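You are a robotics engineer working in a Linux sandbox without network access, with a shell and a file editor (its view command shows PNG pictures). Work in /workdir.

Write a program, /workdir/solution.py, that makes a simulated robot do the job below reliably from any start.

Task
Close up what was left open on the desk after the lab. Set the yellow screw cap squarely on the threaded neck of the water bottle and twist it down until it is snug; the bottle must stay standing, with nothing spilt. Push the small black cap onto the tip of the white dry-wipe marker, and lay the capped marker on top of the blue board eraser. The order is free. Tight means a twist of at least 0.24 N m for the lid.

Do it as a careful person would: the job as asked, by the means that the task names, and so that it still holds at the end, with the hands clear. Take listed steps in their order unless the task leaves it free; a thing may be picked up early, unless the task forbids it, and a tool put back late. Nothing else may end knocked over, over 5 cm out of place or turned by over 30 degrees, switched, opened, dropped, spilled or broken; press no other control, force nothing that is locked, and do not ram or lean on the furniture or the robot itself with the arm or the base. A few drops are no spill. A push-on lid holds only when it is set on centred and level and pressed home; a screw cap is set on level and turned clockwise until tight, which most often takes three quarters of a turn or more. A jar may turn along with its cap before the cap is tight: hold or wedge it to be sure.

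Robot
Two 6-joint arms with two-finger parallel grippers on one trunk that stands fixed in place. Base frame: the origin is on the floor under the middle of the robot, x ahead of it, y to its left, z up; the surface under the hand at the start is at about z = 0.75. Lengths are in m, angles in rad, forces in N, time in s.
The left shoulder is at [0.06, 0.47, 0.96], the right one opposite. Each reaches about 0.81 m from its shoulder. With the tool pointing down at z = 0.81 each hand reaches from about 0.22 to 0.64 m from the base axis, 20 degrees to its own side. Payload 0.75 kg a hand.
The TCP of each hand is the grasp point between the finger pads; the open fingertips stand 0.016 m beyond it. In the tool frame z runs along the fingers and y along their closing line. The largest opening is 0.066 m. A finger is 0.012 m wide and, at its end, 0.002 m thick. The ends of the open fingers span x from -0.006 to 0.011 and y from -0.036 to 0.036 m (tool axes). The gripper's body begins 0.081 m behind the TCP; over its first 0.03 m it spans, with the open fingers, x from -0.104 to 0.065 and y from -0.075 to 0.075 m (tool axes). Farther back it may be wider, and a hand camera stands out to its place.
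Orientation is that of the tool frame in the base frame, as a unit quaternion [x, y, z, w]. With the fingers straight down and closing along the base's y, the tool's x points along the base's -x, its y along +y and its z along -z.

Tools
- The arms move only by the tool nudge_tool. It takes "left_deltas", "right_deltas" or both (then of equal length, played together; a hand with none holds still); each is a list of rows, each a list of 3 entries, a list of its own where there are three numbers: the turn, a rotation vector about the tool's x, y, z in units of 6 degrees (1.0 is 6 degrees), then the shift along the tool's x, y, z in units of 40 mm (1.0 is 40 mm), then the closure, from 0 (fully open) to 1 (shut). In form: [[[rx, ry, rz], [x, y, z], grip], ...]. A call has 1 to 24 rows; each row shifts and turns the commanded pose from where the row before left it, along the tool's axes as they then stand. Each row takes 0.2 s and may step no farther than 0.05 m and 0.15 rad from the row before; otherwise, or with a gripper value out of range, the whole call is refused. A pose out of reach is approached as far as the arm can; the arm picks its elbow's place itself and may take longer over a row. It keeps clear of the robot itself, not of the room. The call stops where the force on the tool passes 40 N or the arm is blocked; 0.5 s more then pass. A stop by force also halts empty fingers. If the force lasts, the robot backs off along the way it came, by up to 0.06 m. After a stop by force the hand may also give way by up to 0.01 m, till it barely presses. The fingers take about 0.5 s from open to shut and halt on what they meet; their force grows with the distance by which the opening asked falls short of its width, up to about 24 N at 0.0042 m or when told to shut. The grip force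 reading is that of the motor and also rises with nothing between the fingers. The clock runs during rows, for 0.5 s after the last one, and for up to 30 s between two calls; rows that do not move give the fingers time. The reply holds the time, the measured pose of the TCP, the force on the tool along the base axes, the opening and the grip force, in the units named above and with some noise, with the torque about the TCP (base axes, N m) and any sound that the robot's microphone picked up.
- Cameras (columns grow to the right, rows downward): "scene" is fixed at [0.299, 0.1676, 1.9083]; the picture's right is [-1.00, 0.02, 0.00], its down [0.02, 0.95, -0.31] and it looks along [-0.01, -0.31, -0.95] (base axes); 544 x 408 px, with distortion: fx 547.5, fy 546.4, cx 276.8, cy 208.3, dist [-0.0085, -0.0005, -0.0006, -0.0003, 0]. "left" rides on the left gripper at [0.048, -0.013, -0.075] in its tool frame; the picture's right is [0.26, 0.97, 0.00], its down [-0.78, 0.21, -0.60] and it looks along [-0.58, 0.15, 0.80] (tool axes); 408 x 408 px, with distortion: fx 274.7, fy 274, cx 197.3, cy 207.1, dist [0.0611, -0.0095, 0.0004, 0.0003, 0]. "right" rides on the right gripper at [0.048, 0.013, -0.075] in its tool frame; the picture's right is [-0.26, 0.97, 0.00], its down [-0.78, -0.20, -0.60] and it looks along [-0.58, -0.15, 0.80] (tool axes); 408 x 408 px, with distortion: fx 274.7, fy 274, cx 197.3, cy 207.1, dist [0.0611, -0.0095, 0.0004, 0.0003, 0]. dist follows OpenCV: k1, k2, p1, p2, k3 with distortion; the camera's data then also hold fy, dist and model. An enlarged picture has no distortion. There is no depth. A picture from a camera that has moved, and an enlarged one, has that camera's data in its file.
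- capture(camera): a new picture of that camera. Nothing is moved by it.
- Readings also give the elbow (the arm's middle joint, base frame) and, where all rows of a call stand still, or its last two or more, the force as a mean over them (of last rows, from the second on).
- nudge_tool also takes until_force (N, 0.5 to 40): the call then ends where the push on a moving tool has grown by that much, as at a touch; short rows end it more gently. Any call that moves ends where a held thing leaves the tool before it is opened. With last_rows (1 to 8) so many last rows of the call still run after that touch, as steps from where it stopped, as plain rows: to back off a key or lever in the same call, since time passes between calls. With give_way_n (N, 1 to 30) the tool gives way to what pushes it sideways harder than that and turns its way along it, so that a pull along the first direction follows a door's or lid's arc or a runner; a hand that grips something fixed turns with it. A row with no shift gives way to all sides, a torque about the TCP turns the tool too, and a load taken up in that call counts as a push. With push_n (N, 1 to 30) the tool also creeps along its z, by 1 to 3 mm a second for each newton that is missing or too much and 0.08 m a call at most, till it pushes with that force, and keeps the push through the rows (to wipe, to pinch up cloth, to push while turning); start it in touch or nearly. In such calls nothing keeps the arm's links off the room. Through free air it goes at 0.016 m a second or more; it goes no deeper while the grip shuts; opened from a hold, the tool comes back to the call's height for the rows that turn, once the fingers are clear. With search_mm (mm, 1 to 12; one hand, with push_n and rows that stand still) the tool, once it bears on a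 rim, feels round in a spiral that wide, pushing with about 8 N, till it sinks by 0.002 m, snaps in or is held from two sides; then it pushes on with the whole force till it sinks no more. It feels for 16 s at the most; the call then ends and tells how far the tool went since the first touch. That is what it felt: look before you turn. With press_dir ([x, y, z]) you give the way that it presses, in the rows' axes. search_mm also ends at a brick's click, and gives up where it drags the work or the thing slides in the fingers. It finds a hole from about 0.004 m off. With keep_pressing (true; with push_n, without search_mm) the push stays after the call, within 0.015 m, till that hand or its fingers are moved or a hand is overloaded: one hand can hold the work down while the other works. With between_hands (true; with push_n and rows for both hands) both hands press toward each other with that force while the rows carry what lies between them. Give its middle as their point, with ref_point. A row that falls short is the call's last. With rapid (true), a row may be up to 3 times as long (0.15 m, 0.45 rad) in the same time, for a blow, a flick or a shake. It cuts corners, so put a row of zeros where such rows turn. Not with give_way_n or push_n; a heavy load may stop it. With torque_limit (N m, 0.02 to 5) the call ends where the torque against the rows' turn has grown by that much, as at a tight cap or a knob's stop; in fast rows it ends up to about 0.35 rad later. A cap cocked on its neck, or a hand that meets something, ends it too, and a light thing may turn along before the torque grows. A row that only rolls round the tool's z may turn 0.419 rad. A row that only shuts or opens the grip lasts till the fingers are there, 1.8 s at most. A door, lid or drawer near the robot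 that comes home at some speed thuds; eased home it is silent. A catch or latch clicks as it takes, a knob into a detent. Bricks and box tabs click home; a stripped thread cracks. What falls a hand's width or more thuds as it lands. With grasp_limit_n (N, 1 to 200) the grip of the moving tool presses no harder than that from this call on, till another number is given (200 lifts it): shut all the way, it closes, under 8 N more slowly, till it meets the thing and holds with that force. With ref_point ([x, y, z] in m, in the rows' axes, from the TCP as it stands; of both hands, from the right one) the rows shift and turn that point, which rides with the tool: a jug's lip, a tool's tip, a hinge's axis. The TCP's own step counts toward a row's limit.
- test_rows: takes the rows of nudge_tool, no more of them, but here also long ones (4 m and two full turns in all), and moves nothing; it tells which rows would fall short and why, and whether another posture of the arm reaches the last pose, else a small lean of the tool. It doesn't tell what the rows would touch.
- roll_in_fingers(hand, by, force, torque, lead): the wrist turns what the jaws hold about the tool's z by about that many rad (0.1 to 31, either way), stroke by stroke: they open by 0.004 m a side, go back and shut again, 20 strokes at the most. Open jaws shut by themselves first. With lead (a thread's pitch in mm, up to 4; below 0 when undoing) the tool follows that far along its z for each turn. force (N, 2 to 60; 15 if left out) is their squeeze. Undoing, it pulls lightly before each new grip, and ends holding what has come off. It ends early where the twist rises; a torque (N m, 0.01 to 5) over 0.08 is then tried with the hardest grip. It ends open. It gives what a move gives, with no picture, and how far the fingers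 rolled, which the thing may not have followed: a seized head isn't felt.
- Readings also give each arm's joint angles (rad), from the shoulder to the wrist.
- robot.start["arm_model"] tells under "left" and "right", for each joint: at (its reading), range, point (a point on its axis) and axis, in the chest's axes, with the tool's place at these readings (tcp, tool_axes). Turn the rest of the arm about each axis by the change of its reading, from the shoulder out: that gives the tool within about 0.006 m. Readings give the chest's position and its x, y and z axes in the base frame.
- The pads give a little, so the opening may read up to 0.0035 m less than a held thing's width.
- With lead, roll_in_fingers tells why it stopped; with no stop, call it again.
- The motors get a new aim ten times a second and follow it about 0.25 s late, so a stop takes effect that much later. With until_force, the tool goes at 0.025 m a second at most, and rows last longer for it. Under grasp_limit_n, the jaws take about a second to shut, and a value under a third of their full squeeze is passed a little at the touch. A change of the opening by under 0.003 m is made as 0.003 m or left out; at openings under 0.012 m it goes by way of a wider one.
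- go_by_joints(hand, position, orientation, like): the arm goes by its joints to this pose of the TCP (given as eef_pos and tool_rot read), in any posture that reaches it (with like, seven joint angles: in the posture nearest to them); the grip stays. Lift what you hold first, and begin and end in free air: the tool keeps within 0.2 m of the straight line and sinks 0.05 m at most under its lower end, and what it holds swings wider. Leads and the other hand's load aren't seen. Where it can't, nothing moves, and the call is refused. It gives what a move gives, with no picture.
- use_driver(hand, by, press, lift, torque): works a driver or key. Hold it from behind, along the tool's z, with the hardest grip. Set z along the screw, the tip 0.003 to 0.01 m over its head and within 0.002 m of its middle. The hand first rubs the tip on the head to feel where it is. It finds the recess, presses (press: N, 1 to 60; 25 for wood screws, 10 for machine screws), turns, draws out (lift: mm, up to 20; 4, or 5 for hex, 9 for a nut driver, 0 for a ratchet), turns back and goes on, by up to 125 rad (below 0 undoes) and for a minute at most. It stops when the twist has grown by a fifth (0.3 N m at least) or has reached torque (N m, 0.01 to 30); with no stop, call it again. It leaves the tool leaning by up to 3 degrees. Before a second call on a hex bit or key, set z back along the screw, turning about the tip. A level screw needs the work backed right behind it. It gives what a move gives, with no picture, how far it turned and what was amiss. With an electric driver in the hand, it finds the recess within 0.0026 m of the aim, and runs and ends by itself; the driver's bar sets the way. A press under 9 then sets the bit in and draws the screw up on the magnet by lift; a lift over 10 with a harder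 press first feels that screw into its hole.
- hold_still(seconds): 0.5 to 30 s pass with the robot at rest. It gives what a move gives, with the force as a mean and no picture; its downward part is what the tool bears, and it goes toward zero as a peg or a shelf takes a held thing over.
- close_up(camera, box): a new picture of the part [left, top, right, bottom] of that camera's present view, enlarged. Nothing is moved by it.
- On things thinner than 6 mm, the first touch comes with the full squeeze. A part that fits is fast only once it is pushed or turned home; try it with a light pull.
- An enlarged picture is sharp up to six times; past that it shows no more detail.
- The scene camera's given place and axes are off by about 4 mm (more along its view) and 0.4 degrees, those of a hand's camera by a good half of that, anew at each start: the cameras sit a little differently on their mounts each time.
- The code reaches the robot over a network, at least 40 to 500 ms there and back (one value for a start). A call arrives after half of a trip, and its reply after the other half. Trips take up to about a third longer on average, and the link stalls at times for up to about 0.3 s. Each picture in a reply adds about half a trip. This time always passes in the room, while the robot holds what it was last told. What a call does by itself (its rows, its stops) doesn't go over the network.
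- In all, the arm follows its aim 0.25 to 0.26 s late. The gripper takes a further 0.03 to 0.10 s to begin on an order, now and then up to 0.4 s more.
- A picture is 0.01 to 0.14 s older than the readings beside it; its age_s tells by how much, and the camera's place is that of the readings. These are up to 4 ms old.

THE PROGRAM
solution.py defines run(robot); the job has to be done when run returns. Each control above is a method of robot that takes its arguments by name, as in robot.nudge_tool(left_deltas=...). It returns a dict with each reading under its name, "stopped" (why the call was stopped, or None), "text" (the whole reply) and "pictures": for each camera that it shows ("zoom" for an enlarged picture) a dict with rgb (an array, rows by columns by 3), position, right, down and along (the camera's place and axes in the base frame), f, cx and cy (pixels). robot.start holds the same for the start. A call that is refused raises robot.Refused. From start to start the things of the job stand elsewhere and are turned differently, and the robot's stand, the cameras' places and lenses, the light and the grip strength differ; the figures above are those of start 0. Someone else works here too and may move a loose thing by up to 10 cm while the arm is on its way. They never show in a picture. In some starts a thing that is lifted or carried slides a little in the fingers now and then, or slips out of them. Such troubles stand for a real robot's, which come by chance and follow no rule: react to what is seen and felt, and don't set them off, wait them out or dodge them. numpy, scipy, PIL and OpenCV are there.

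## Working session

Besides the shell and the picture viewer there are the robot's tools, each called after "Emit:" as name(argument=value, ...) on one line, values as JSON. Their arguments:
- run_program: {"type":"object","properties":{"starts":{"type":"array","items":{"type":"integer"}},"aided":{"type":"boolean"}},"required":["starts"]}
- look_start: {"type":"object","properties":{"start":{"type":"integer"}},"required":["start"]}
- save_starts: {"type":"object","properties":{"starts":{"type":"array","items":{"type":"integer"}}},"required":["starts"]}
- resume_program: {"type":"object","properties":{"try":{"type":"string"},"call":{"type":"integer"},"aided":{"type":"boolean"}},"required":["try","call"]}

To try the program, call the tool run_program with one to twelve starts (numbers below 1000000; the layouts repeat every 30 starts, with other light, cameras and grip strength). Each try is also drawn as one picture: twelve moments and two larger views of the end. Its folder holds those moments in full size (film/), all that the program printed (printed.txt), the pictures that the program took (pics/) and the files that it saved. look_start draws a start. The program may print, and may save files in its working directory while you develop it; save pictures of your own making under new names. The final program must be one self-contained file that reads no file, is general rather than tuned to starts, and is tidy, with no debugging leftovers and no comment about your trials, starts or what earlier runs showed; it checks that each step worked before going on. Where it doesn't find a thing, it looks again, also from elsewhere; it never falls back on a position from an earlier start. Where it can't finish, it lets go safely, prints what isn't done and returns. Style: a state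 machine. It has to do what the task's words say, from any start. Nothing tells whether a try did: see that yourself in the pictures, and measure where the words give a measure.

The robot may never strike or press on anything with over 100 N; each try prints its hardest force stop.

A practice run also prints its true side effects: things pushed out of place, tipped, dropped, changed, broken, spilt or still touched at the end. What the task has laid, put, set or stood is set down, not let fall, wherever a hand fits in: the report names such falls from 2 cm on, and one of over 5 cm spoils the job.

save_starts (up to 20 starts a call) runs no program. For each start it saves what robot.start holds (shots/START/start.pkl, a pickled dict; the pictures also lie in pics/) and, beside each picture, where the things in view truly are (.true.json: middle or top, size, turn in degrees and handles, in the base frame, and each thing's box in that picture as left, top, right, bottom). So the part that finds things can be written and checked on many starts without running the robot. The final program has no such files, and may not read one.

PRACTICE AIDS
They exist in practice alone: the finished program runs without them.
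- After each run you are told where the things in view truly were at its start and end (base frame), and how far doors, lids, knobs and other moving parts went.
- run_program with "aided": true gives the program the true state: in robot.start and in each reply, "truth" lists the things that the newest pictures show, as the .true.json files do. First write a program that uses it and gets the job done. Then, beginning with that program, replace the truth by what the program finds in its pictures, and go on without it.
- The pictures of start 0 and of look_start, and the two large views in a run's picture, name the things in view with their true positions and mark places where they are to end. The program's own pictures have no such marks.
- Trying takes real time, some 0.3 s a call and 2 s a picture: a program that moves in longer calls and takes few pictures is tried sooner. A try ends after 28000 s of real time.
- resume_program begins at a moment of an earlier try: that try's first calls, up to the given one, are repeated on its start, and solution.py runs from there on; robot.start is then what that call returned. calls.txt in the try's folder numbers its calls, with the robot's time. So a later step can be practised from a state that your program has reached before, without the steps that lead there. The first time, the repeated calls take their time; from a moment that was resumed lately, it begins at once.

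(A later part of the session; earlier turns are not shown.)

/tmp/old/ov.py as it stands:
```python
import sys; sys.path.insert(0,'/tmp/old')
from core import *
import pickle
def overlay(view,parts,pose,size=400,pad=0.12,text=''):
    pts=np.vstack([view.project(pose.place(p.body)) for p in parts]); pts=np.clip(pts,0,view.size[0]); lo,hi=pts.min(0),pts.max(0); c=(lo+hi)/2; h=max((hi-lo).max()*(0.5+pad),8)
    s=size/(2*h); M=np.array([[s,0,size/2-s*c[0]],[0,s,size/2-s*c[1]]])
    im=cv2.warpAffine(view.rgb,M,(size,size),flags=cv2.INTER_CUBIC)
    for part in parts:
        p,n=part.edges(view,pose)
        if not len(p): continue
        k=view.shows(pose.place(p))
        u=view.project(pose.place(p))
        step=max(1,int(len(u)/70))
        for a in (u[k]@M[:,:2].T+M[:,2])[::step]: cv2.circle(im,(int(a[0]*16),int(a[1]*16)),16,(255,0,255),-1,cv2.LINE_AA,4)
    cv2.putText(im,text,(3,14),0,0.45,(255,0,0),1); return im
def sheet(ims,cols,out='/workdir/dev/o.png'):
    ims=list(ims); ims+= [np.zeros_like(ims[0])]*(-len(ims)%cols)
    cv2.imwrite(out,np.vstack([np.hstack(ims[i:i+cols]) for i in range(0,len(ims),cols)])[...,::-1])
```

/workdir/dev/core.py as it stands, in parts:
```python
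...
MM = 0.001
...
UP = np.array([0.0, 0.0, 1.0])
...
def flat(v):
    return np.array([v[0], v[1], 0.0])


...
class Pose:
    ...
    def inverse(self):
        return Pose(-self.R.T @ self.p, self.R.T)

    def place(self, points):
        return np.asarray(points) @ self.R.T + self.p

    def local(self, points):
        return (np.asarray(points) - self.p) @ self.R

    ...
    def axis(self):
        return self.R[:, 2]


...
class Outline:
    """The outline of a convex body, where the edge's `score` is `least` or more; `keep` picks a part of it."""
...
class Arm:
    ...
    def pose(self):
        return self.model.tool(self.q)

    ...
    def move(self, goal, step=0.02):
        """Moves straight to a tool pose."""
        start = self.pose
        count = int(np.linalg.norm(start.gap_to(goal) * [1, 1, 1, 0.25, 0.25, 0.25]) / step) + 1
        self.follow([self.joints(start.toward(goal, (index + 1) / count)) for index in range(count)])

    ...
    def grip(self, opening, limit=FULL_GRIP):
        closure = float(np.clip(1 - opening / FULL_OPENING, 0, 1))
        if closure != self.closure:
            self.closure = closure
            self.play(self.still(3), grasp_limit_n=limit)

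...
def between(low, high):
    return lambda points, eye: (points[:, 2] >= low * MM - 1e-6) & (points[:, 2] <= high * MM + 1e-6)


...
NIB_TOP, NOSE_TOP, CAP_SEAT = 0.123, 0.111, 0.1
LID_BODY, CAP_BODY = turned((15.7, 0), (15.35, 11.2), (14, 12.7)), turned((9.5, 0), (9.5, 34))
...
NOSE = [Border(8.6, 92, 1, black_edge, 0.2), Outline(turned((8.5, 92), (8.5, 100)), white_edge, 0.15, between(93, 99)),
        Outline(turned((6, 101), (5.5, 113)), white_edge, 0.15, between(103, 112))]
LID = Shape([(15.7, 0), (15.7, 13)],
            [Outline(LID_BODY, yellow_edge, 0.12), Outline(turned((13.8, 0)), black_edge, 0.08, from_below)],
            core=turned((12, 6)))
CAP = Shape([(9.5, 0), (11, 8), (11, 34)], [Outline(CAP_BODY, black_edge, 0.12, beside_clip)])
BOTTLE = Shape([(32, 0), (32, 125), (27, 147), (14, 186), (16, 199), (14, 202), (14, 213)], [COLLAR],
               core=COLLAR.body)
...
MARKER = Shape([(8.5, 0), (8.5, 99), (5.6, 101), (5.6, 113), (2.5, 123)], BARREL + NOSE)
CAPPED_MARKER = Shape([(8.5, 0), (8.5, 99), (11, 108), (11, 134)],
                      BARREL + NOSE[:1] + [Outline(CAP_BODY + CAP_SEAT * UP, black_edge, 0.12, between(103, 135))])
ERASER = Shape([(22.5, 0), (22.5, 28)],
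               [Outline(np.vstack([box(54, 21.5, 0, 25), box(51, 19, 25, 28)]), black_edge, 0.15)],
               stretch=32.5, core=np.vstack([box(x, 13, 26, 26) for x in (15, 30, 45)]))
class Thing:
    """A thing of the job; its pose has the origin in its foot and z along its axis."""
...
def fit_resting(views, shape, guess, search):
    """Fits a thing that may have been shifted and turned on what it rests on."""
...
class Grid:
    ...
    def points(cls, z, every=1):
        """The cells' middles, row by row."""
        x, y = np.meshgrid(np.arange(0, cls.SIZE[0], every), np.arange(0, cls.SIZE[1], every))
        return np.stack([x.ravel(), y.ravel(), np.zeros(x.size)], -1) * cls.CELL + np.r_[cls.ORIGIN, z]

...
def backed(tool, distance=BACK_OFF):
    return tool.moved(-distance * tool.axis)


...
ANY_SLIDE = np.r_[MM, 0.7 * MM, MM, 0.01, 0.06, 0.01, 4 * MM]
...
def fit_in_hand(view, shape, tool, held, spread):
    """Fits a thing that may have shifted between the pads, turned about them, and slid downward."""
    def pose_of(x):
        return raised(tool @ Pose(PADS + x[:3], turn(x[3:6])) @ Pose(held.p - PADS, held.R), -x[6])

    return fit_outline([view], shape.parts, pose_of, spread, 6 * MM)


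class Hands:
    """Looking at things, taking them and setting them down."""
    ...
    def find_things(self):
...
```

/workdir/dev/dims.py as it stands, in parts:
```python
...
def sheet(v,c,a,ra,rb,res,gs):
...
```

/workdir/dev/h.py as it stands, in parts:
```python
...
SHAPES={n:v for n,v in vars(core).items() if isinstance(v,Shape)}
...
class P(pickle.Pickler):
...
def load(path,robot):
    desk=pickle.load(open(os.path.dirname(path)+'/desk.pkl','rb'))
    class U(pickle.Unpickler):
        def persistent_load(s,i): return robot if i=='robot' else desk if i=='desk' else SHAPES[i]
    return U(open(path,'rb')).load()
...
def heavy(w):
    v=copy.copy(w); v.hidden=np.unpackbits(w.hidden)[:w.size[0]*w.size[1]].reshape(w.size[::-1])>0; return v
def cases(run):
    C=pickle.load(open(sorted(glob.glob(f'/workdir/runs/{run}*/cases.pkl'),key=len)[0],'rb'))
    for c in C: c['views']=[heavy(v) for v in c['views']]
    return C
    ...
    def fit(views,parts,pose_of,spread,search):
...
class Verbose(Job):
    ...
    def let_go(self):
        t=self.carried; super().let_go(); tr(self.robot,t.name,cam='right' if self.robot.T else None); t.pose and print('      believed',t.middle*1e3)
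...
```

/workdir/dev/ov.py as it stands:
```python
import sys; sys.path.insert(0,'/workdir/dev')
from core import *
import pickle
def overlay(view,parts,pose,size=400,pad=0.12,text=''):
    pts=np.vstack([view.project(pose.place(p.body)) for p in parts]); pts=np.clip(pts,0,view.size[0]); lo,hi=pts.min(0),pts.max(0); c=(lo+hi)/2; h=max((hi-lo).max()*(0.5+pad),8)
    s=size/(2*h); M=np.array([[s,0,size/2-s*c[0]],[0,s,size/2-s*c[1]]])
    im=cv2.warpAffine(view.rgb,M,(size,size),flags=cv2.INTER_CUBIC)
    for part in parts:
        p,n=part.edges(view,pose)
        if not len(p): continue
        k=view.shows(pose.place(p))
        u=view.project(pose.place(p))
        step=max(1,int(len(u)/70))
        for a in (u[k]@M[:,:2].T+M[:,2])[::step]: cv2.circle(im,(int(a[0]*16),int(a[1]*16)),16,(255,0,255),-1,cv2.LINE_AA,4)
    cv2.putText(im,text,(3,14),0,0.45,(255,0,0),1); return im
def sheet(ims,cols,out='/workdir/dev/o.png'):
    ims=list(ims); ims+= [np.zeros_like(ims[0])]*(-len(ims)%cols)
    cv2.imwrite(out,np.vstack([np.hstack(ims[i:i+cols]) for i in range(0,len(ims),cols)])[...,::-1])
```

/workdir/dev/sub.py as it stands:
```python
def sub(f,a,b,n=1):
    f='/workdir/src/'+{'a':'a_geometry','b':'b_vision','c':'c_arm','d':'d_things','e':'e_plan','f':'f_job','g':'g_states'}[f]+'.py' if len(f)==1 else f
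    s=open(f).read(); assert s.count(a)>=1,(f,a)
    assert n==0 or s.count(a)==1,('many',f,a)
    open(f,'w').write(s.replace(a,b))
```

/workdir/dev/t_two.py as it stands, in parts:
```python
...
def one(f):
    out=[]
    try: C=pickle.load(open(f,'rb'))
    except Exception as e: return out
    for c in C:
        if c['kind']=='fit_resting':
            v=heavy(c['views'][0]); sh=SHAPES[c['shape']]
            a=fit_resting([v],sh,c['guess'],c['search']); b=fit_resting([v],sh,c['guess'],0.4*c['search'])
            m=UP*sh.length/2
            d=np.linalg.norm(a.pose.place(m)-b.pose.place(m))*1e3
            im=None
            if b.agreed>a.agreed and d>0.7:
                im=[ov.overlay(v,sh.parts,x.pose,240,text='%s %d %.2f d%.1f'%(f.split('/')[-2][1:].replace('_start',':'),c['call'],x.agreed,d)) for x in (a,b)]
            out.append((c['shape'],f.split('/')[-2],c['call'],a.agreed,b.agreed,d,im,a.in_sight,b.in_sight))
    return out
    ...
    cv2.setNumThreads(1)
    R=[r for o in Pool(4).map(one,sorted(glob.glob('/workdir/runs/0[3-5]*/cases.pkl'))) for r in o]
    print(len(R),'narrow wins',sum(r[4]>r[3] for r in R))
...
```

```bash
cd /workdir/dev && cat > t_833.py <<'E'
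from h import *
def pick(run,call): return [c for c in cases(run) if c['call']==call and c['kind']=='fit_resting'][0]
K=[pick('055_start833',170),pick('048_start22',180),pick('040_start309',189)]
if __name__=='__main__':
    ims=[]
    for c in K:
        v=c['views'][0]; sh=SHAPES[c['shape']]
        print(c['shape'],c['guess'].p*1e3,c['truth'].get('dry-wipe marker',{}).get('centre'),'cam',(v.pose.p-c['guess'].p)*1e3)
        ims.append(ov.overlay(v,sh.parts,c['guess'],380,text='guess'))
        for s in (8,3.2,1.2):
            f=fit_resting([v],sh,c['guess'],s*MM); d=(f.pose.p-c['guess'].p)*1e3
            print('   ',s,d,'%.2f %.2f'%(f.in_sight,f.agreed)); ims.append(ov.overlay(v,sh.parts,f.pose,380,text='%.1f: %.2f d%.1f'%(s,f.agreed,np.linalg.norm(d))))
    ov.sheet(ims,4)
E
python t_833.py; sed -n '/^== press_cap/,/^== lay_on_eraser/p' ../runs/055_start833/out.txt | cut -c1-160
```

```text
CAPPED_MARKER [ 537.22 -254.69  750.  ] [0.537, -0.249, 0.811] cam [ 32.49 -62.48 174.55]
    8 [ 2.92 -7.    0.  ] 0.69 0.52
    3.2 [ 1.84 -4.96  0.  ] 0.67 0.51
    1.2 [ 0.77 -0.11  0.  ] 0.64 0.50
CAPPED_MARKER [ 508.28 -195.45  750.  ] [0.505, -0.198, 0.811] cam [ 36.07 -70.64 173.76]
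    8 [ 1.41 -5.09  0.  ] 0.70 0.48
    3.2 [-0.31 -0.22  0.  ] 0.69 0.63
    1.2 [-0.31 -0.21  0.  ] 0.69 0.63
CAPPED_MARKER [ 535.52 -258.04  750.  ] [0.553, -0.257, 0.811] cam [-20.93 -71.95 175.97]
    8 [-1.42 -5.07  0.  ] 0.79 0.50
    3.2 [-0.57 -2.14  0.  ] 0.79 0.54
    1.2 [-0.26 -1.12  0.  ] 0.79 0.56
== press_cap call 139 t 161.1 real 212
      look 140 right True [-0.07  0.    0.24] [-0.01  0.03  0.03]
      fit 141 fit_resting [-1.45 -0.21  0.  ] [0. 0. 0.] 1.00 0.76
      fit 141 fit_resting [-1.44 -0.2   0.  ] [0. 0. 0.] 1.00 0.76
      hover True in 8 150 err [0.84 0.52 2.53] [ 0.24 -0.31  0.04] F [13.7, 6.8, 3.6] T [-0.22, 0.34, 0.04] w 0.0076
      ! 156 None ['heard: snap']
      look 161 right True [0.1  0.03 0.09] [ 0.04 -0.04  0.02]
      fit 162 fit_resting [-0.57 -0.18  0.  ] [ 0.  0. -0.] 1.00 0.84
      fit 162 fit_resting [-0.56 -0.18  0.  ] [ 0.  0. -0.] 1.00 0.84
== lay_on_eraser call 162 t 186.5 real 248
```

View /workdir/dev/o.png

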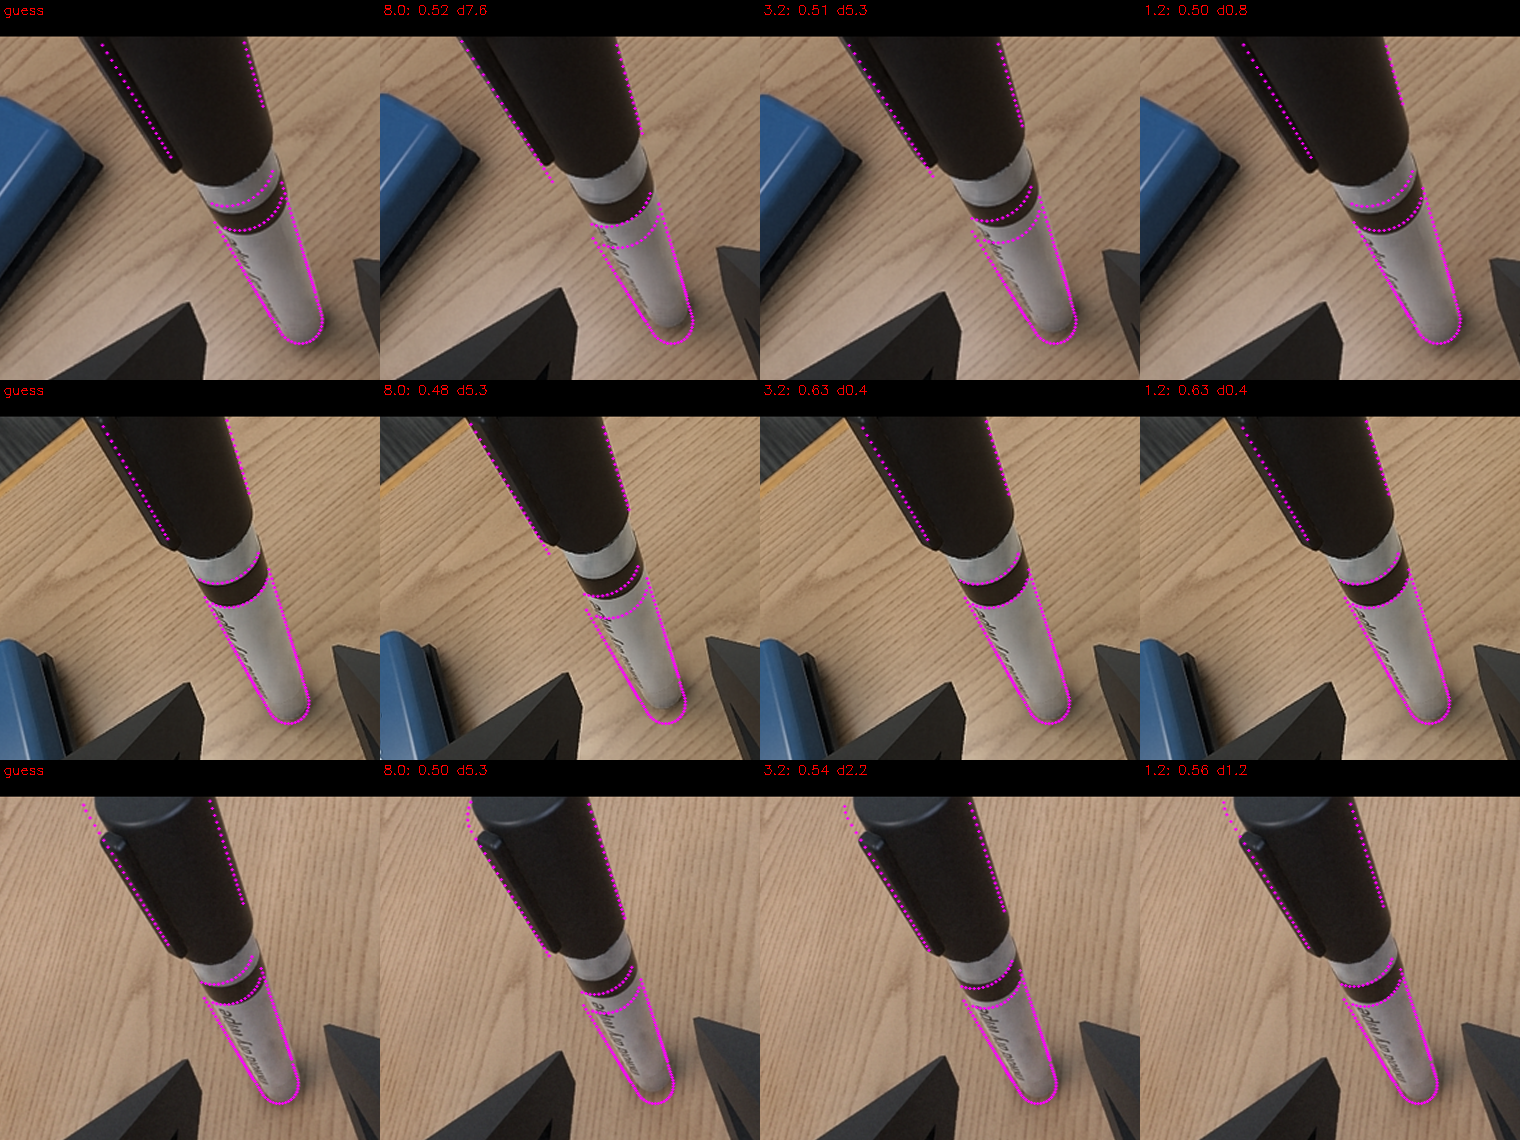

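```bash
cd /workdir/dev && cat > t_flank.py <<'E'
from h import *
def clear_of_clip(points, eye):
    from_end = eye[2] - CAP_SEAT > 2 * np.linalg.norm(eye[:2])
    return points[:, 2] > CAP_SEAT + (3 if from_end else 33.5) * MM
NEW=copy.copy(CAPPED_MARKER); NEW.parts=CAPPED_MARKER.parts[:-1]+[Outline(CAP_BODY+CAP_SEAT*UP,black_edge,0.12,clear_of_clip)]
NEW2=copy.copy(NEW); NEW2.parts=NEW.parts+[NOSE[1]]
rows=[]; ims=[]
for f in sorted(glob.glob('/workdir/runs/0[3-5]*/cases.pkl')):
    try: C=pickle.load(open(f,'rb'))
    except Exception: continue
    for c in C:
        if c['shape']!='CAPPED_MARKER': continue
        v=heavy(c['views'][0]); out=[]; F=[]
        eye=c['guess'].local(v.pose.p)
        for sh in (CAPPED_MARKER,NEW,NEW2):
            if c['kind']=='fit_resting': fit=max((fit_resting([v],sh,c['guess'],r*c['search']) for r in (1,.4)),key=lambda f:f.agreed)
            else: fit=fit_in_hand(v,sh,c['tool'],c['tool'].inverse()@c['guess'],ANY_SLIDE)
            m=UP*0.06; F.append(fit)
            out.append('%.2f/%.2f d%.1f'%(fit.in_sight,fit.agreed,np.linalg.norm(fit.pose.place(m)-c['guess'].place(m))*1e3))
        d=np.linalg.norm(F[0].pose.place(m)-F[1].pose.place(m))*1e3
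        print(f.split('/')[-2][1:].replace('_start',':').ljust(7),c['call'],c['kind'][4:8],'up ' if c['guess'].axis[2]>.9 else 'lie','eye %.1f'%((eye[2]-.1)/np.linalg.norm(eye[:2])),' | '.join(out),' diff %.1f'%d,'<<' if d>1 else '')
        if d>1: ims+=[ov.overlay(v,sh.parts,ff.pose,260,text='%s %d %.2f'%(f.split('/')[-2][1:].replace('_start',':'),c['call'],ff.agreed)) for sh,ff in zip((CAPPED_MARKER,NEW),F)]
ov.sheet(ims[:24],6)
E
python t_flank.py
```

```text
31:39   142 rest up  eye 3.3 1.00/0.80 d0.4 | 1.00/0.80 d0.4 | 1.00/0.80 d0.3  diff 0.0 
31:39   158 rest up  eye 3.5 1.00/0.84 d0.2 | 1.00/0.84 d0.2 | 1.00/0.82 d0.2  diff 0.0 
31:39   166 rest up  eye 1.1 0.65/0.49 d5.8 | 0.65/0.47 d1.3 | 0.67/0.48 d1.3  diff 4.6 <<
31:39   171 in_h up  eye 1.2 0.38/0.52 d4.9 | 0.36/0.16 d3.4 | 0.43/0.13 d3.3  diff 1.4 <<
31:39   175 in_h lie eye 1.2 0.43/0.64 d2.8 | 0.39/0.75 d4.7 | 0.44/0.65 d4.9  diff 1.9 <<
31:39   188 rest lie eye 0.2 0.93/0.85 d1.3 | 0.94/0.79 d1.2 | 0.91/0.80 d1.2  diff 0.1 
31:39   192 rest lie eye 0.2 0.51/0.89 d0.7 | 0.79/0.89 d0.7 | 0.73/0.89 d0.7  diff 0.0 
31:39   196 rest lie eye 0.1 0.46/0.89 d0.4 | 0.75/0.89 d0.4 | 0.69/0.89 d0.4  diff 0.0 
31:39   212 in_h lie eye 0.1 0.32/0.85 d0.9 | 0.48/0.85 d0.9 | 0.43/0.85 d0.9  diff 0.0 
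31:39   222 in_h lie eye 0.1 0.32/0.89 d0.2 | 0.47/0.89 d0.2 | 0.42/0.88 d0.3  diff 0.0 
31:39   231 rest lie eye 0.1 0.47/0.88 d7.1 | 0.79/0.88 d7.1 | 0.73/0.88 d7.1  diff 0.0 
36:1    419 rest up  eye 3.5 1.00/0.79 d1.4 | 1.00/0.79 d1.4 | 1.00/0.77 d1.4  diff 0.0 
36:1    436 rest up  eye 3.6 1.00/0.78 d1.0 | 1.00/0.78 d1.0 | 1.00/0.76 d1.0  diff 0.0 
36:1    442 rest up  eye 0.9 0.64/0.74 d1.0 | 0.74/0.70 d1.0 | 0.76/0.70 d1.0  diff 0.1 
36:1    446 rest up  eye 1.0 0.58/0.77 d0.3 | 0.65/0.71 d0.3 | 0.67/0.70 d0.3  diff 0.1 
36:1    453 in_h up  eye 1.1 0.41/0.79 d2.1 | 0.33/0.75 d0.2 | 0.39/0.69 d0.3  diff 2.1 <<
36:1    458 in_h lie eye 1.1 0.40/0.89 d0.8 | 0.34/0.86 d0.6 | 0.39/0.81 d0.6  diff 0.3 
36:1    469 rest lie eye 1.0 0.61/0.64 d3.3 | 0.66/0.74 d3.0 | 0.68/0.75 d3.0  diff 0.3 
40:309  155 rest up  eye 2.9 1.00/0.90 d1.9 | 1.00/0.90 d1.9 | 1.00/0.88 d1.9  diff 0.0 
40:309  181 rest up  eye 3.1 1.00/0.90 d1.2 | 1.00/0.90 d1.2 | 1.00/0.89 d1.2  diff 0.0 
40:309  189 rest up  eye 1.0 0.79/0.54 d2.2 | 0.72/0.52 d1.4 | 0.74/0.54 d1.4  diff 1.9 <<
40:309  200 in_h up  eye 1.0 0.42/0.59 d3.6 | 0.39/0.23 d2.1 | 0.45/0.21 d1.9  diff 1.5 <<
40:309  205 in_h lie eye 1.0 0.42/0.78 d2.5 | 0.40/0.60 d2.6 | 0.45/0.58 d2.6  diff 0.2 
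40:309  219 rest lie eye 0.3 0.95/0.71 d5.2 | 0.98/0.79 d5.2 | 0.95/0.79 d5.2  diff 0.0 
40:309  223 rest lie eye 0.2 0.51/0.90 d0.4 | 0.79/0.90 d0.4 | 0.73/0.90 d0.4  diff 0.0 
40:309  227 rest lie eye 0.2 0.49/0.82 d0.2 | 0.81/0.82 d0.2 | 0.76/0.82 d0.2  diff 0.0 
40:309  236 in_h lie eye 0.1 0.33/0.84 d0.5 | 0.50/0.84 d0.5 | 0.48/0.76 d0.3  diff 0.0 
40:309  246 in_h lie eye 0.2 0.33/0.82 d0.5 | 0.51/0.82 d0.5 | 0.49/0.83 d0.6  diff 0.0 
40:309  256 rest lie eye 0.1 0.47/0.89 d1.0 | 0.78/0.89 d1.0 | 0.72/0.89 d1.0  diff 0.0 
47:513  147 rest up  eye 3.2 1.00/0.78 d1.6 | 1.00/0.78 d1.6 | 1.00/0.76 d1.6  diff 0.0 
47:513  170 rest up  eye 3.1 1.00/0.91 d1.6 | 1.00/0.91 d1.6 | 1.00/0.88 d1.6  diff 0.0 
47:513  176 rest up  eye 0.8 0.71/0.71 d1.2 | 0.77/0.73 d1.2 | 0.79/0.72 d1.2  diff 0.0 
47:513  180 rest up  eye 1.0 0.70/0.69 d0.3 | 0.70/0.74 d0.3 | 0.72/0.75 d0.3  diff 0.0 
47:513  186 in_h up  eye 1.0 0.47/0.78 d0.7 | 0.32/0.82 d0.7 | 0.37/0.71 d0.4  diff 1.0 
47:513  191 in_h lie eye 1.0 0.46/0.79 d1.4 | 0.35/0.77 d1.3 | 0.41/0.78 d1.3  diff 0.2 
47:513  205 rest lie eye 0.3 0.84/0.79 d2.0 | 0.79/0.81 d2.1 | 0.80/0.82 d2.1  diff 0.1 
47:513  210 rest lie eye -0.5 0.84/0.92 d0.9 | 0.81/0.99 d1.0 | 0.82/0.99 d1.0  diff 0.1 
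47:513  214 rest lie eye -0.7 0.82/0.94 d0.3 | 0.80/1.00 d0.2 | 0.80/1.00 d0.2  diff 0.1 
47:513  229 in_h lie eye -1.0 0.51/0.99 d0.6 | 0.50/1.00 d0.6 | 0.51/1.00 d0.6  diff 0.0 
47:513  237 in_h lie eye -1.0 0.51/0.98 d0.1 | 0.51/0.99 d0.1 | 0.51/0.99 d0.1  diff 0.0 
47:513  250 rest lie eye -0.6 0.80/0.96 d0.4 | 0.77/1.00 d0.4 | 0.78/1.00 d0.4  diff 0.1 
48:22   144 rest up  eye 3.3 1.00/0.73 d0.3 | 1.00/0.73 d0.3 | 1.00/0.71 d0.3  diff 0.0 
48:22   170 rest up  eye 3.4 1.00/0.87 d0.5 | 1.00/0.87 d0.5 | 1.00/0.85 d0.5  diff 0.0 
48:22   176 rest up  eye 0.9 0.77/0.59 d2.2 | 0.76/0.65 d2.2 | 0.78/0.67 d2.2  diff 0.2 
48:22   180 rest up  eye 0.9 0.69/0.63 d0.4 | 0.71/0.59 d0.4 | 0.73/0.57 d0.3  diff 0.8 
48:22   195 in_h up  eye 1.0 0.40/0.52 d2.9 | 0.41/0.23 d2.9 | 0.47/0.26 d2.6  diff 0.1 
48:22   203 in_h lie eye 0.8 0.41/0.66 d2.8 | 0.43/0.61 d3.6 | 0.47/0.58 d3.6  diff 0.9 
48:22   216 rest lie eye 0.9 0.65/0.72 d6.0 | 0.70/0.91 d6.0 | 0.73/0.87 d6.0  diff 0.1 
48:513  130 rest up  eye 3.1 1.00/0.76 d0.3 | 1.00/0.76 d0.3 | 1.00/0.74 d0.3  diff 0.0 
48:513  145 rest up  eye 3.1 1.00/0.89 d0.7 | 1.00/0.89 d0.7 | 1.00/0.87 d0.7  diff 0.0 
48:513  151 rest up  eye 0.8 0.72/0.65 d1.3 | 0.78/0.76 d1.3 | 0.79/0.72 d1.3  diff 0.2 
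48:513  155 rest up  eye 0.9 0.68/0.74 d0.3 | 0.71/0.78 d0.3 | 0.73/0.79 d0.3  diff 0.0 
48:513  166 in_h up  eye 1.1 0.49/0.71 d1.1 | 0.31/0.83 d0.6 | 0.36/0.77 d0.9  diff 0.5 
48:513  171 in_h lie eye 1.1 0.48/0.78 d1.0 | 0.31/0.83 d0.1 | 0.36/0.91 d0.2  diff 1.1 <<
48:513  185 rest lie eye 0.3 0.84/0.76 d2.9 | 0.80/0.83 d2.9 | 0.81/0.86 d2.9  diff 0.1 
48:513  190 rest lie eye -0.5 0.85/0.90 d1.0 | 0.82/0.99 d1.0 | 0.82/0.99 d1.0  diff 0.1 
48:513  194 rest lie eye -0.7 0.84/0.93 d1.1 | 0.81/1.00 d1.0 | 0.82/1.00 d1.0  diff 0.1 
48:513  208 in_h lie eye -1.0 0.51/1.00 d0.6 | 0.51/1.00 d0.6 | 0.51/1.00 d0.6  diff 0.0 
48:513  216 in_h lie eye -1.0 0.51/0.99 d0.1 | 0.51/0.99 d0.1 | 0.51/0.99 d0.1  diff 0.0 
48:513  227 rest lie eye -0.7 0.84/0.95 d1.2 | 0.81/1.00 d1.2 | 0.82/1.00 d1.2  diff 0.1 
52:731  136 rest up  eye 3.5 1.00/0.79 d1.3 | 1.00/0.79 d1.3 | 1.00/0.76 d1.3  diff 0.0 
52:731  155 rest up  eye 3.5 1.00/0.82 d0.9 | 1.00/0.82 d0.9 | 1.00/0.81 d0.9  diff 0.0 
55:615  139 rest up  eye 3.3 1.00/0.61 d1.3 | 1.00/0.61 d1.3 | 1.00/0.59 d1.3  diff 0.0 
55:615  139 rest up  eye 3.3 1.00/0.61 d1.3 | 1.00/0.61 d1.3 | 1.00/0.59 d1.3  diff 0.0 
55:615  157 rest up  eye 3.5 1.00/0.66 d1.4 | 1.00/0.66 d1.4 | 1.00/0.64 d1.4  diff 0.0 
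55:615  157 rest up  eye 3.5 1.00/0.66 d1.4 | 1.00/0.66 d1.4 | 1.00/0.64 d1.4  diff 0.0 
55:615  164 rest up  eye 0.8 0.57/0.58 d0.9 | 0.70/0.57 d0.9 | 0.72/0.56 d0.9  diff 0.0 
55:615  164 rest up  eye 0.8 0.57/0.58 d0.9 | 0.70/0.56 d0.8 | 0.72/0.56 d0.9  diff 0.0 
55:615  173 in_h up  eye 0.9 0.40/0.72 d1.2 | 0.36/0.50 d0.3 | 0.41/0.57 d0.3  diff 1.3 <<
55:615  178 in_h lie eye 0.9 0.40/0.80 d0.3 | 0.35/0.80 d0.3 | 0.40/0.76 d0.3  diff 0.2 
55:615  191 rest lie eye 0.2 0.85/0.69 d1.3 | 0.79/0.76 d1.3 | 0.81/0.78 d1.3  diff 0.0 
55:615  191 rest lie eye 0.2 0.85/0.69 d1.3 | 0.79/0.77 d1.2 | 0.81/0.78 d1.3  diff 0.1 
55:615  196 rest lie eye -0.4 0.79/0.87 d1.3 | 0.75/0.94 d1.2 | 0.76/0.94 d1.2  diff 0.1 
55:615  196 rest lie eye -0.4 0.79/0.86 d1.2 | 0.75/0.94 d1.2 | 0.76/0.94 d1.2  diff 0.1 
55:615  200 rest lie eye -0.6 0.77/0.89 d0.4 | 0.73/0.98 d0.4 | 0.74/0.98 d0.4  diff 0.1 
55:615  200 rest lie eye -0.6 0.77/0.89 d0.4 | 0.73/0.97 d0.4 | 0.74/0.97 d0.4  diff 0.1 
55:615  211 in_h lie eye -0.9 0.47/0.98 d0.5 | 0.47/0.97 d0.4 | 0.47/0.97 d0.4  diff 0.1 
55:615  219 in_h lie eye -0.9 0.47/0.97 d0.4 | 0.46/0.99 d0.4 | 0.46/0.99 d0.4  diff 0.1 
55:615  229 rest lie eye -0.7 0.77/0.92 d2.6 | 0.73/1.00 d2.6 | 0.74/1.00 d2.5  diff 0.1 
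55:615  229 rest lie eye -0.7 0.77/0.92 d2.6 | 0.73/1.00 d2.5 | 0.74/1.00 d2.5  diff 0.1 
55:722  149 rest up  eye 3.2 1.00/0.84 d0.9 | 1.00/0.84 d0.9 | 1.00/0.83 d0.9  diff 0.0 
55:722  149 rest up  eye 3.2 1.00/0.84 d0.9 | 1.00/0.84 d0.9 | 1.00/0.83 d0.9  diff 0.0 
55:722  170 rest up  eye 3.3 1.00/0.55 d1.6 | 1.00/0.55 d1.6 | 1.00/0.53 d1.6  diff 0.0 
55:722  170 rest up  eye 3.3 1.00/0.58 d1.5 | 1.00/0.58 d1.5 | 1.00/0.56 d1.5  diff 0.0 
55:722  177 rest up  eye 0.8 0.61/0.67 d1.8 | 0.70/0.73 d4.5 | 0.71/0.70 d4.5  diff 3.2 <<
55:722  177 rest up  eye 0.8 0.61/0.68 d1.3 | 0.71/0.51 d1.2 | 0.73/0.47 d1.1  diff 0.8 
55:722  183 in_h up  eye 1.0 0.46/0.92 d3.2 | 0.32/0.79 d3.1 | 0.37/0.76 d3.0  diff 0.1 
55:722  192 in_h lie eye 1.1 0.46/0.80 d0.2 | 0.31/0.74 d0.1 | 0.36/0.72 d0.1  diff 0.1 
55:722  203 rest lie eye 0.9 0.69/0.74 d2.3 | 0.70/0.84 d2.1 | 0.72/0.88 d2.2  diff 0.2 
55:722  203 rest lie eye 0.9 0.70/0.67 d2.1 | 0.70/0.84 d2.1 | 0.72/0.86 d2.1  diff 0.2 
55:728  134 rest up  eye 3.6 1.00/0.82 d0.9 | 1.00/0.82 d0.9 | 1.00/0.80 d0.9  diff 0.0 
55:728  134 rest up  eye 3.6 1.00/0.83 d0.8 | 1.00/0.83 d0.8 | 1.00/0.81 d0.8  diff 0.0 
55:728  153 rest up  eye 3.5 1.00/0.81 d0.9 | 1.00/0.81 d0.9 | 1.00/0.78 d0.9  diff 0.0 
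55:728  153 rest up  eye 3.5 1.00/0.81 d0.9 | 1.00/0.81 d0.9 | 1.00/0.79 d0.9  diff 0.0 
55:728  159 rest up  eye 0.8 0.57/0.68 d1.6 | 0.71/0.60 d1.6 | 0.73/0.59 d1.6  diff 0.1 
55:728  159 rest up  eye 0.8 0.57/0.68 d1.6 | 0.71/0.60 d1.6 | 0.73/0.59 d1.6  diff 0.1 
55:728  165 in_h up  eye 0.9 0.38/0.74 d1.3 | 0.34/0.51 d0.5 | 0.40/0.50 d0.6  diff 0.9 
55:728  173 in_h lie eye 0.9 0.38/0.69 d0.3 | 0.34/0.64 d0.3 | 0.42/0.55 d0.2  diff 0.2 
55:728  185 rest lie eye 0.8 0.59/0.26 d4.0 | 0.74/0.81 d9.0 | 0.75/0.81 d9.0  diff 5.1 <<
55:728  185 rest lie eye 0.8 0.59/0.26 d4.0 | 0.71/0.33 d3.7 | 0.73/0.32 d4.1  diff 0.3 
55:736  206 rest up  eye 3.3 1.00/0.87 d1.4 | 1.00/0.87 d1.4 | 1.00/0.84 d1.5  diff 0.0 
55:736  206 rest up  eye 3.3 1.00/0.87 d1.4 | 1.00/0.87 d1.4 | 1.00/0.84 d1.4  diff 0.0 
55:736  226 rest up  eye 3.2 1.00/0.82 d0.6 | 1.00/0.82 d0.6 | 1.00/0.80 d0.7  diff 0.0 
55:736  226 rest up  eye 3.2 1.00/0.82 d0.6 | 1.00/0.82 d0.6 | 1.00/0.80 d0.6  diff 0.0 
55:736  232 rest up  eye 0.8 0.72/0.75 d1.4 | 0.77/0.77 d1.4 | 0.79/0.77 d1.5  diff 0.1 
55:736  232 rest up  eye 0.8 0.72/0.75 d1.4 | 0.77/0.76 d1.4 | 0.79/0.77 d1.4  diff 0.1 
55:736  236 rest up  eye 0.9 0.66/0.73 d0.4 | 0.71/0.76 d0.3 | 0.72/0.75 d0.3  diff 0.1 
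55:736  236 rest up  eye 0.9 0.66/0.73 d0.4 | 0.71/0.76 d0.3 | 0.72/0.75 d0.3  diff 0.1 
55:736  246 in_h up  eye 1.0 0.44/0.75 d1.2 | 0.33/0.72 d0.7 | 0.38/0.69 d0.5  diff 1.5 <<
55:736  251 in_h lie eye 1.0 0.45/0.79 d0.9 | 0.33/0.74 d0.5 | 0.38/0.68 d0.5  diff 0.9 
55:736  266 rest lie eye 0.3 0.86/0.72 d6.0 | 0.81/0.84 d6.0 | 0.82/0.84 d6.0  diff 0.1 
55:736  266 rest lie eye 0.3 0.86/0.70 d5.5 | 0.81/0.79 d5.6 | 0.82/0.79 d5.5  diff 0.1 
55:736  271 rest lie eye -0.2 0.84/0.85 d1.4 | 0.81/0.94 d1.4 | 0.82/0.94 d1.4  diff 0.0 
55:736  271 rest lie eye -0.2 0.84/0.85 d1.3 | 0.80/0.94 d1.3 | 0.81/0.93 d1.3  diff 0.0 
55:736  275 rest lie eye -0.3 0.81/0.87 d0.2 | 0.78/0.94 d0.2 | 0.79/0.95 d0.2  diff 0.0 
55:736  275 rest lie eye -0.3 0.81/0.87 d0.2 | 0.78/0.94 d0.2 | 0.79/0.94 d0.2  diff 0.0 
55:736  282 in_h lie eye -0.6 0.53/0.80 d0.4 | 0.54/0.90 d0.4 | 0.53/0.90 d0.4  diff 0.0 
55:736  290 in_h lie eye -0.6 0.53/0.88 d1.0 | 0.53/0.98 d1.0 | 0.53/0.98 d1.0  diff 0.0 
55:736  303 rest lie eye -0.4 0.82/0.91 d0.5 | 0.78/1.00 d0.5 | 0.79/1.00 d0.5  diff 0.0 
55:736  303 rest lie eye -0.4 0.82/0.91 d0.5 | 0.78/1.00 d0.5 | 0.79/1.00 d0.5  diff 0.0 
55:833  141 rest up  eye 3.4 1.00/0.76 d1.5 | 1.00/0.76 d1.5 | 1.00/0.75 d1.5  diff 0.0 
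55:833  141 rest up  eye 3.4 1.00/0.76 d1.5 | 1.00/0.76 d1.5 | 1.00/0.75 d1.5  diff 0.0 
55:833  162 rest up  eye 3.6 1.00/0.84 d0.6 | 1.00/0.84 d0.6 | 1.00/0.83 d0.6  diff 0.0 
55:833  162 rest up  eye 3.6 1.00/0.84 d0.6 | 1.00/0.84 d0.6 | 1.00/0.83 d0.6  diff 0.0 
55:833  170 rest up  eye 1.1 0.69/0.52 d7.6 | 0.65/0.60 d1.7 | 0.68/0.57 d1.7  diff 6.2 <<
55:833  170 rest up  eye 1.1 0.64/0.54 d1.5 | 0.65/0.57 d1.0 | 0.68/0.57 d1.7  diff 0.8 
55:833  182 in_h up  eye 1.1 0.38/0.43 d0.5 | 0.00/0.00 d0.3 | 0.38/0.09 d0.3  diff 0.4 
55:833  182 in_h up  eye 1.2 0.42/0.36 d0.9 | 0.00/0.00 d0.3 | 0.00/0.00 d0.3  diff 1.0 <<
55:833  182 in_h up  eye 1.4 0.50/0.28 d0.5 | 0.00/0.00 d0.2 | 0.00/0.00 d0.3  diff 0.7 
55:833  182 in_h up  eye 1.5 0.51/0.27 d2.3 | 0.39/0.05 d1.9 | 0.38/0.09 d1.1  diff 4.1 <<
55:833  186 in_h lie eye 1.1 0.39/0.47 d4.6 | 0.42/0.65 d6.5 | 0.38/0.26 d0.5  diff 1.9 <<
55:833  186 in_h lie eye 1.0 0.39/0.41 d2.2 | 0.42/0.71 d1.6 | 0.48/0.64 d1.8  diff 1.1 <<
55:833  186 in_h lie eye 0.9 0.38/0.68 d3.2 | 0.42/0.66 d3.2 | 0.48/0.64 d3.2  diff 0.3 
55:833  186 in_h lie eye 0.8 0.36/0.40 d4.8 | 0.51/0.51 d4.8 | 0.57/0.42 d4.0  diff 0.0 
55:833  199 rest lie eye 1.0 0.61/0.89 d2.7 | 0.65/0.89 d2.7 | 0.68/0.84 d2.7  diff 0.1 
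55:833  199 rest lie eye 1.0 0.61/0.89 d2.6 | 0.65/0.85 d2.6 | 0.67/0.81 d2.5  diff 0.1 
55:837  219 rest up  eye 3.6 1.00/0.70 d1.1 | 1.00/0.70 d1.1 | 1.00/0.69 d1.1  diff 0.0 
55:837  219 rest up  eye 3.6 1.00/0.70 d1.1 | 1.00/0.70 d1.1 | 1.00/0.69 d1.1  diff 0.0 
55:837  233 rest up  eye 3.6 1.00/0.80 d0.7 | 1.00/0.80 d0.7 | 1.00/0.78 d0.7  diff 0.0 
55:837  233 rest up  eye 3.6 1.00/0.81 d0.7 | 1.00/0.81 d0.7 | 1.00/0.79 d0.7  diff 0.0 
55:837  241 rest up  eye 0.9 0.62/0.70 d1.6 | 0.69/0.70 d1.6 | 0.71/0.68 d1.6  diff 0.3 
55:837  241 rest up  eye 0.9 0.62/0.70 d1.6 | 0.69/0.70 d1.6 | 0.71/0.66 d1.6  diff 0.3 
55:837  249 in_h up  eye 0.9 0.36/0.77 d2.0 | 0.38/0.68 d1.0 | 0.42/0.67 d0.8  diff 1.2 <<
55:837  254 in_h lie eye 0.9 0.36/0.80 d0.1 | 0.36/0.74 d0.3 | 0.43/0.60 d0.4  diff 0.3 
55:837  265 rest lie eye 0.2 0.93/0.72 d3.0 | 0.97/0.83 d3.2 | 0.93/0.83 d3.2  diff 0.2 
55:837  265 rest lie eye 0.2 0.93/0.69 d3.0 | 0.96/0.84 d3.0 | 0.93/0.84 d3.0  diff 0.1 
55:837  270 rest lie eye -0.4 0.77/0.89 d0.5 | 0.73/0.88 d0.5 | 0.74/0.89 d0.5  diff 0.0 
55:837  270 rest lie eye -0.4 0.78/0.91 d0.5 | 0.74/0.89 d0.5 | 0.75/0.89 d0.5  diff 0.0 
55:837  274 rest lie eye -0.7 0.77/0.93 d0.1 | 0.74/0.92 d0.1 | 0.75/0.92 d0.1  diff 0.0 
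55:837  274 rest lie eye -0.7 0.77/0.93 d0.1 | 0.74/0.92 d0.1 | 0.75/0.92 d0.1  diff 0.0 
55:837  286 in_h lie eye -1.0 0.46/0.94 d0.3 | 0.46/0.94 d0.3 | 0.46/0.95 d0.3  diff 0.0 
55:837  295 in_h lie eye -1.0 0.46/0.97 d0.2 | 0.46/0.97 d0.2 | 0.46/0.97 d0.2  diff 0.0 
55:837  307 rest lie eye -0.6 0.72/1.00 d0.1 | 0.69/0.99 d0.1 | 0.69/0.99 d0.1  diff 0.0 
55:837  307 rest lie eye -0.6 0.72/1.00 d0.1 | 0.69/0.99 d0.1 | 0.69/0.99 d0.1  diff 0.0 
```

View /workdir/dev/o.png

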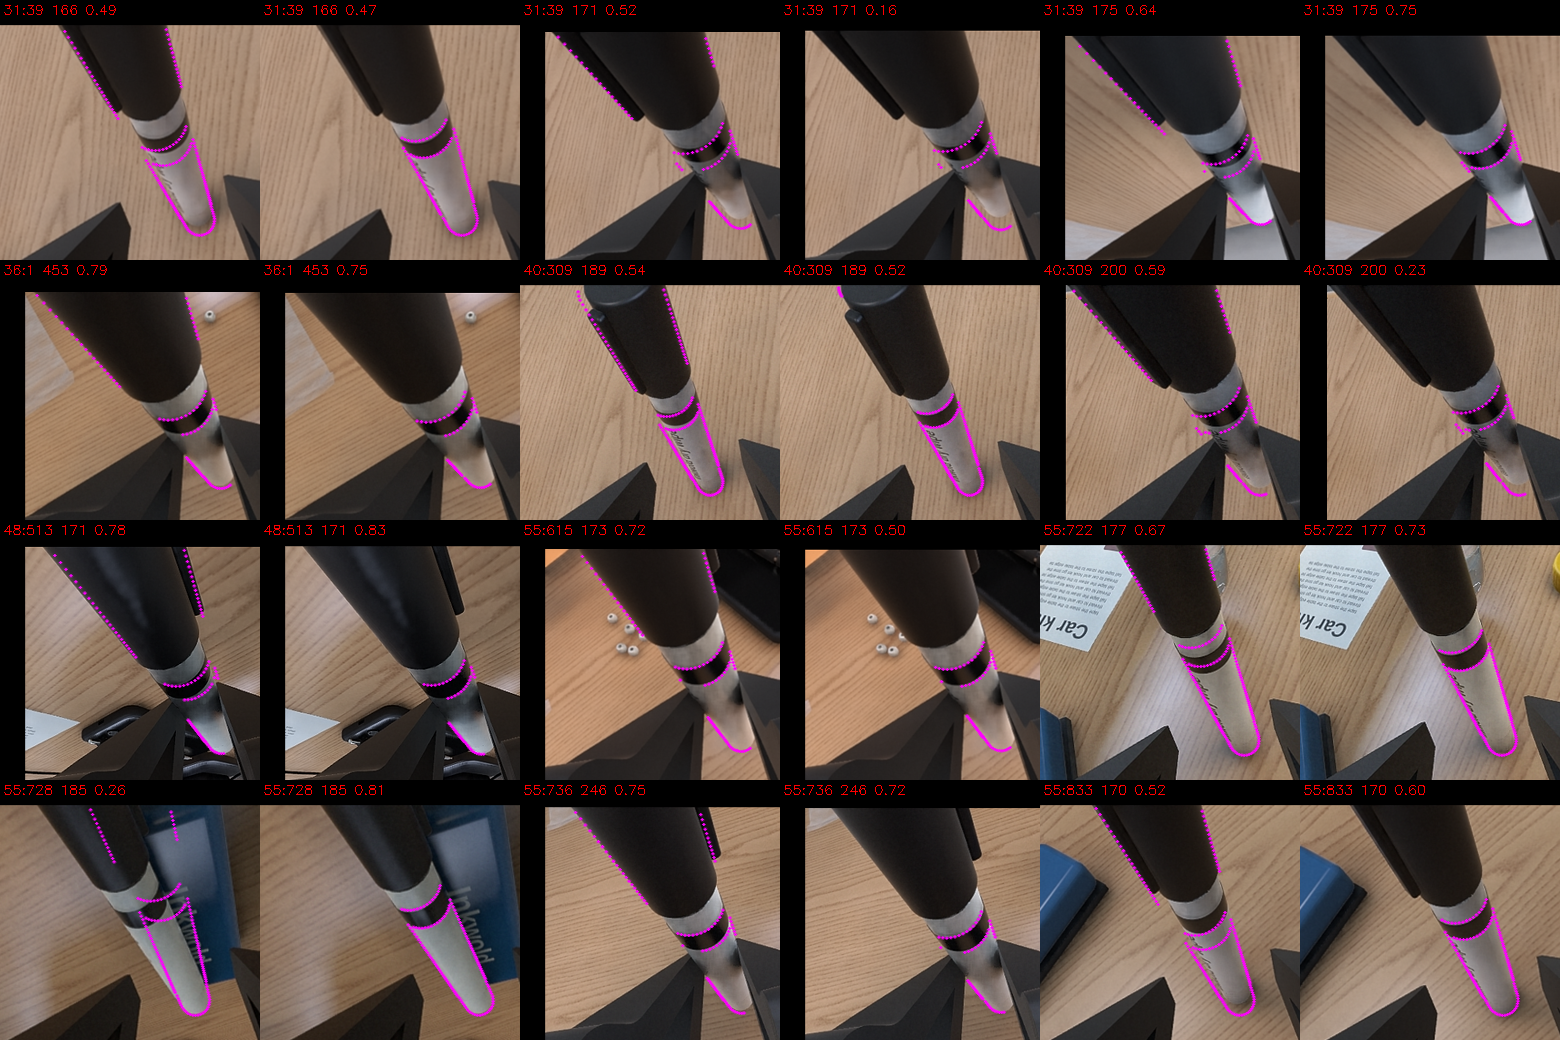

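```bash
cd /workdir/dev && cat > t_surv.py <<'E'
from h import *
import sys
out={}
for f in sorted(glob.glob('/workdir/runs/0[3-5]*/cases.pkl')):
    try: C=pickle.load(open(f,'rb'))
    except Exception: continue
    for c in C:
        if c['kind']!='survey': continue
        J=Hands.__new__(Hands)
        J.bottle=Thing("bottle", BOTTLE, is_yellow, 0.06); J.eraser=Thing("eraser", ERASER, is_blue, 0.2); J.lid=Thing("screw cap", LID, is_yellow, 0.25); J.marker=Thing("marker", MARKER, is_white, 0.3); J.cap=Thing("marker cap", CAP, is_black, 0.45)
        J.views=[heavy(v) for v in c['views']]; J.find_things(); m=J.marker
        out[f.split('/')[-2],c['call']]=(None,None,None) if m.pose is None else (m.shape is CAPPED_MARKER,m.pose.p,m.pose.axis)
pickle.dump(out,open(sys.argv[1],'wb'))
E
python t_surv.py /tmp/surv_old.pkl
cat > ed6.py <<'E'
from sub import sub
sub('d','''def box(x, y, low, high):''','''def clear_of_clip(points, eye):
    """The outline of the cap on the marker; seen from the side only its top, for the clip may widen its flanks."""
    from_above = eye[2] - CAP_SEAT > 2 * np.linalg.norm(eye[:2])
    return points[:, 2] > CAP_SEAT + (3 if from_above else 33.5) * MM


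def box(x, y, low, high):''')
sub('d','black_edge, 0.12, between(103, 135))])','black_edge, 0.12, clear_of_clip)])')
sub('f','''        """Carries the thing to a goal pose, on the desk or on a support, and sets it down there.

        A support gives, so it is barely pressed; else the fingertips would rest on it and drag it as they open.
        """
''','''        """Carries the thing to a goal pose, on the desk or on a support, and sets it down there.

        A support is barely pressed, and the fingertips rise before they open wide, lest they drag it along.
        """
''')
sub('f','''        thing.pose = Pose(goal.p + flat((arm.pose @ self.held).p - goal.p), goal.R)
        self.let_go()
''','''        thing.pose = Pose(goal.p + flat((arm.pose @ self.held).p - goal.p), goal.R)
        if support is not None:
            self.carried = None
            arm.grip(arm.opening + 6 * MM)
            arm.move(backed(arm.pose, 4 * MM))
        self.let_go(thing)
''')
E
grep -n 'let_go' ../src/*.py
```

```text
../src/f_job.py:268:    def let_go(self):
../src/f_job.py:300:        self.let_go()
../src/f_job.py:327:        self.let_go()
../src/g_states.py:335:        self.let_go()
```

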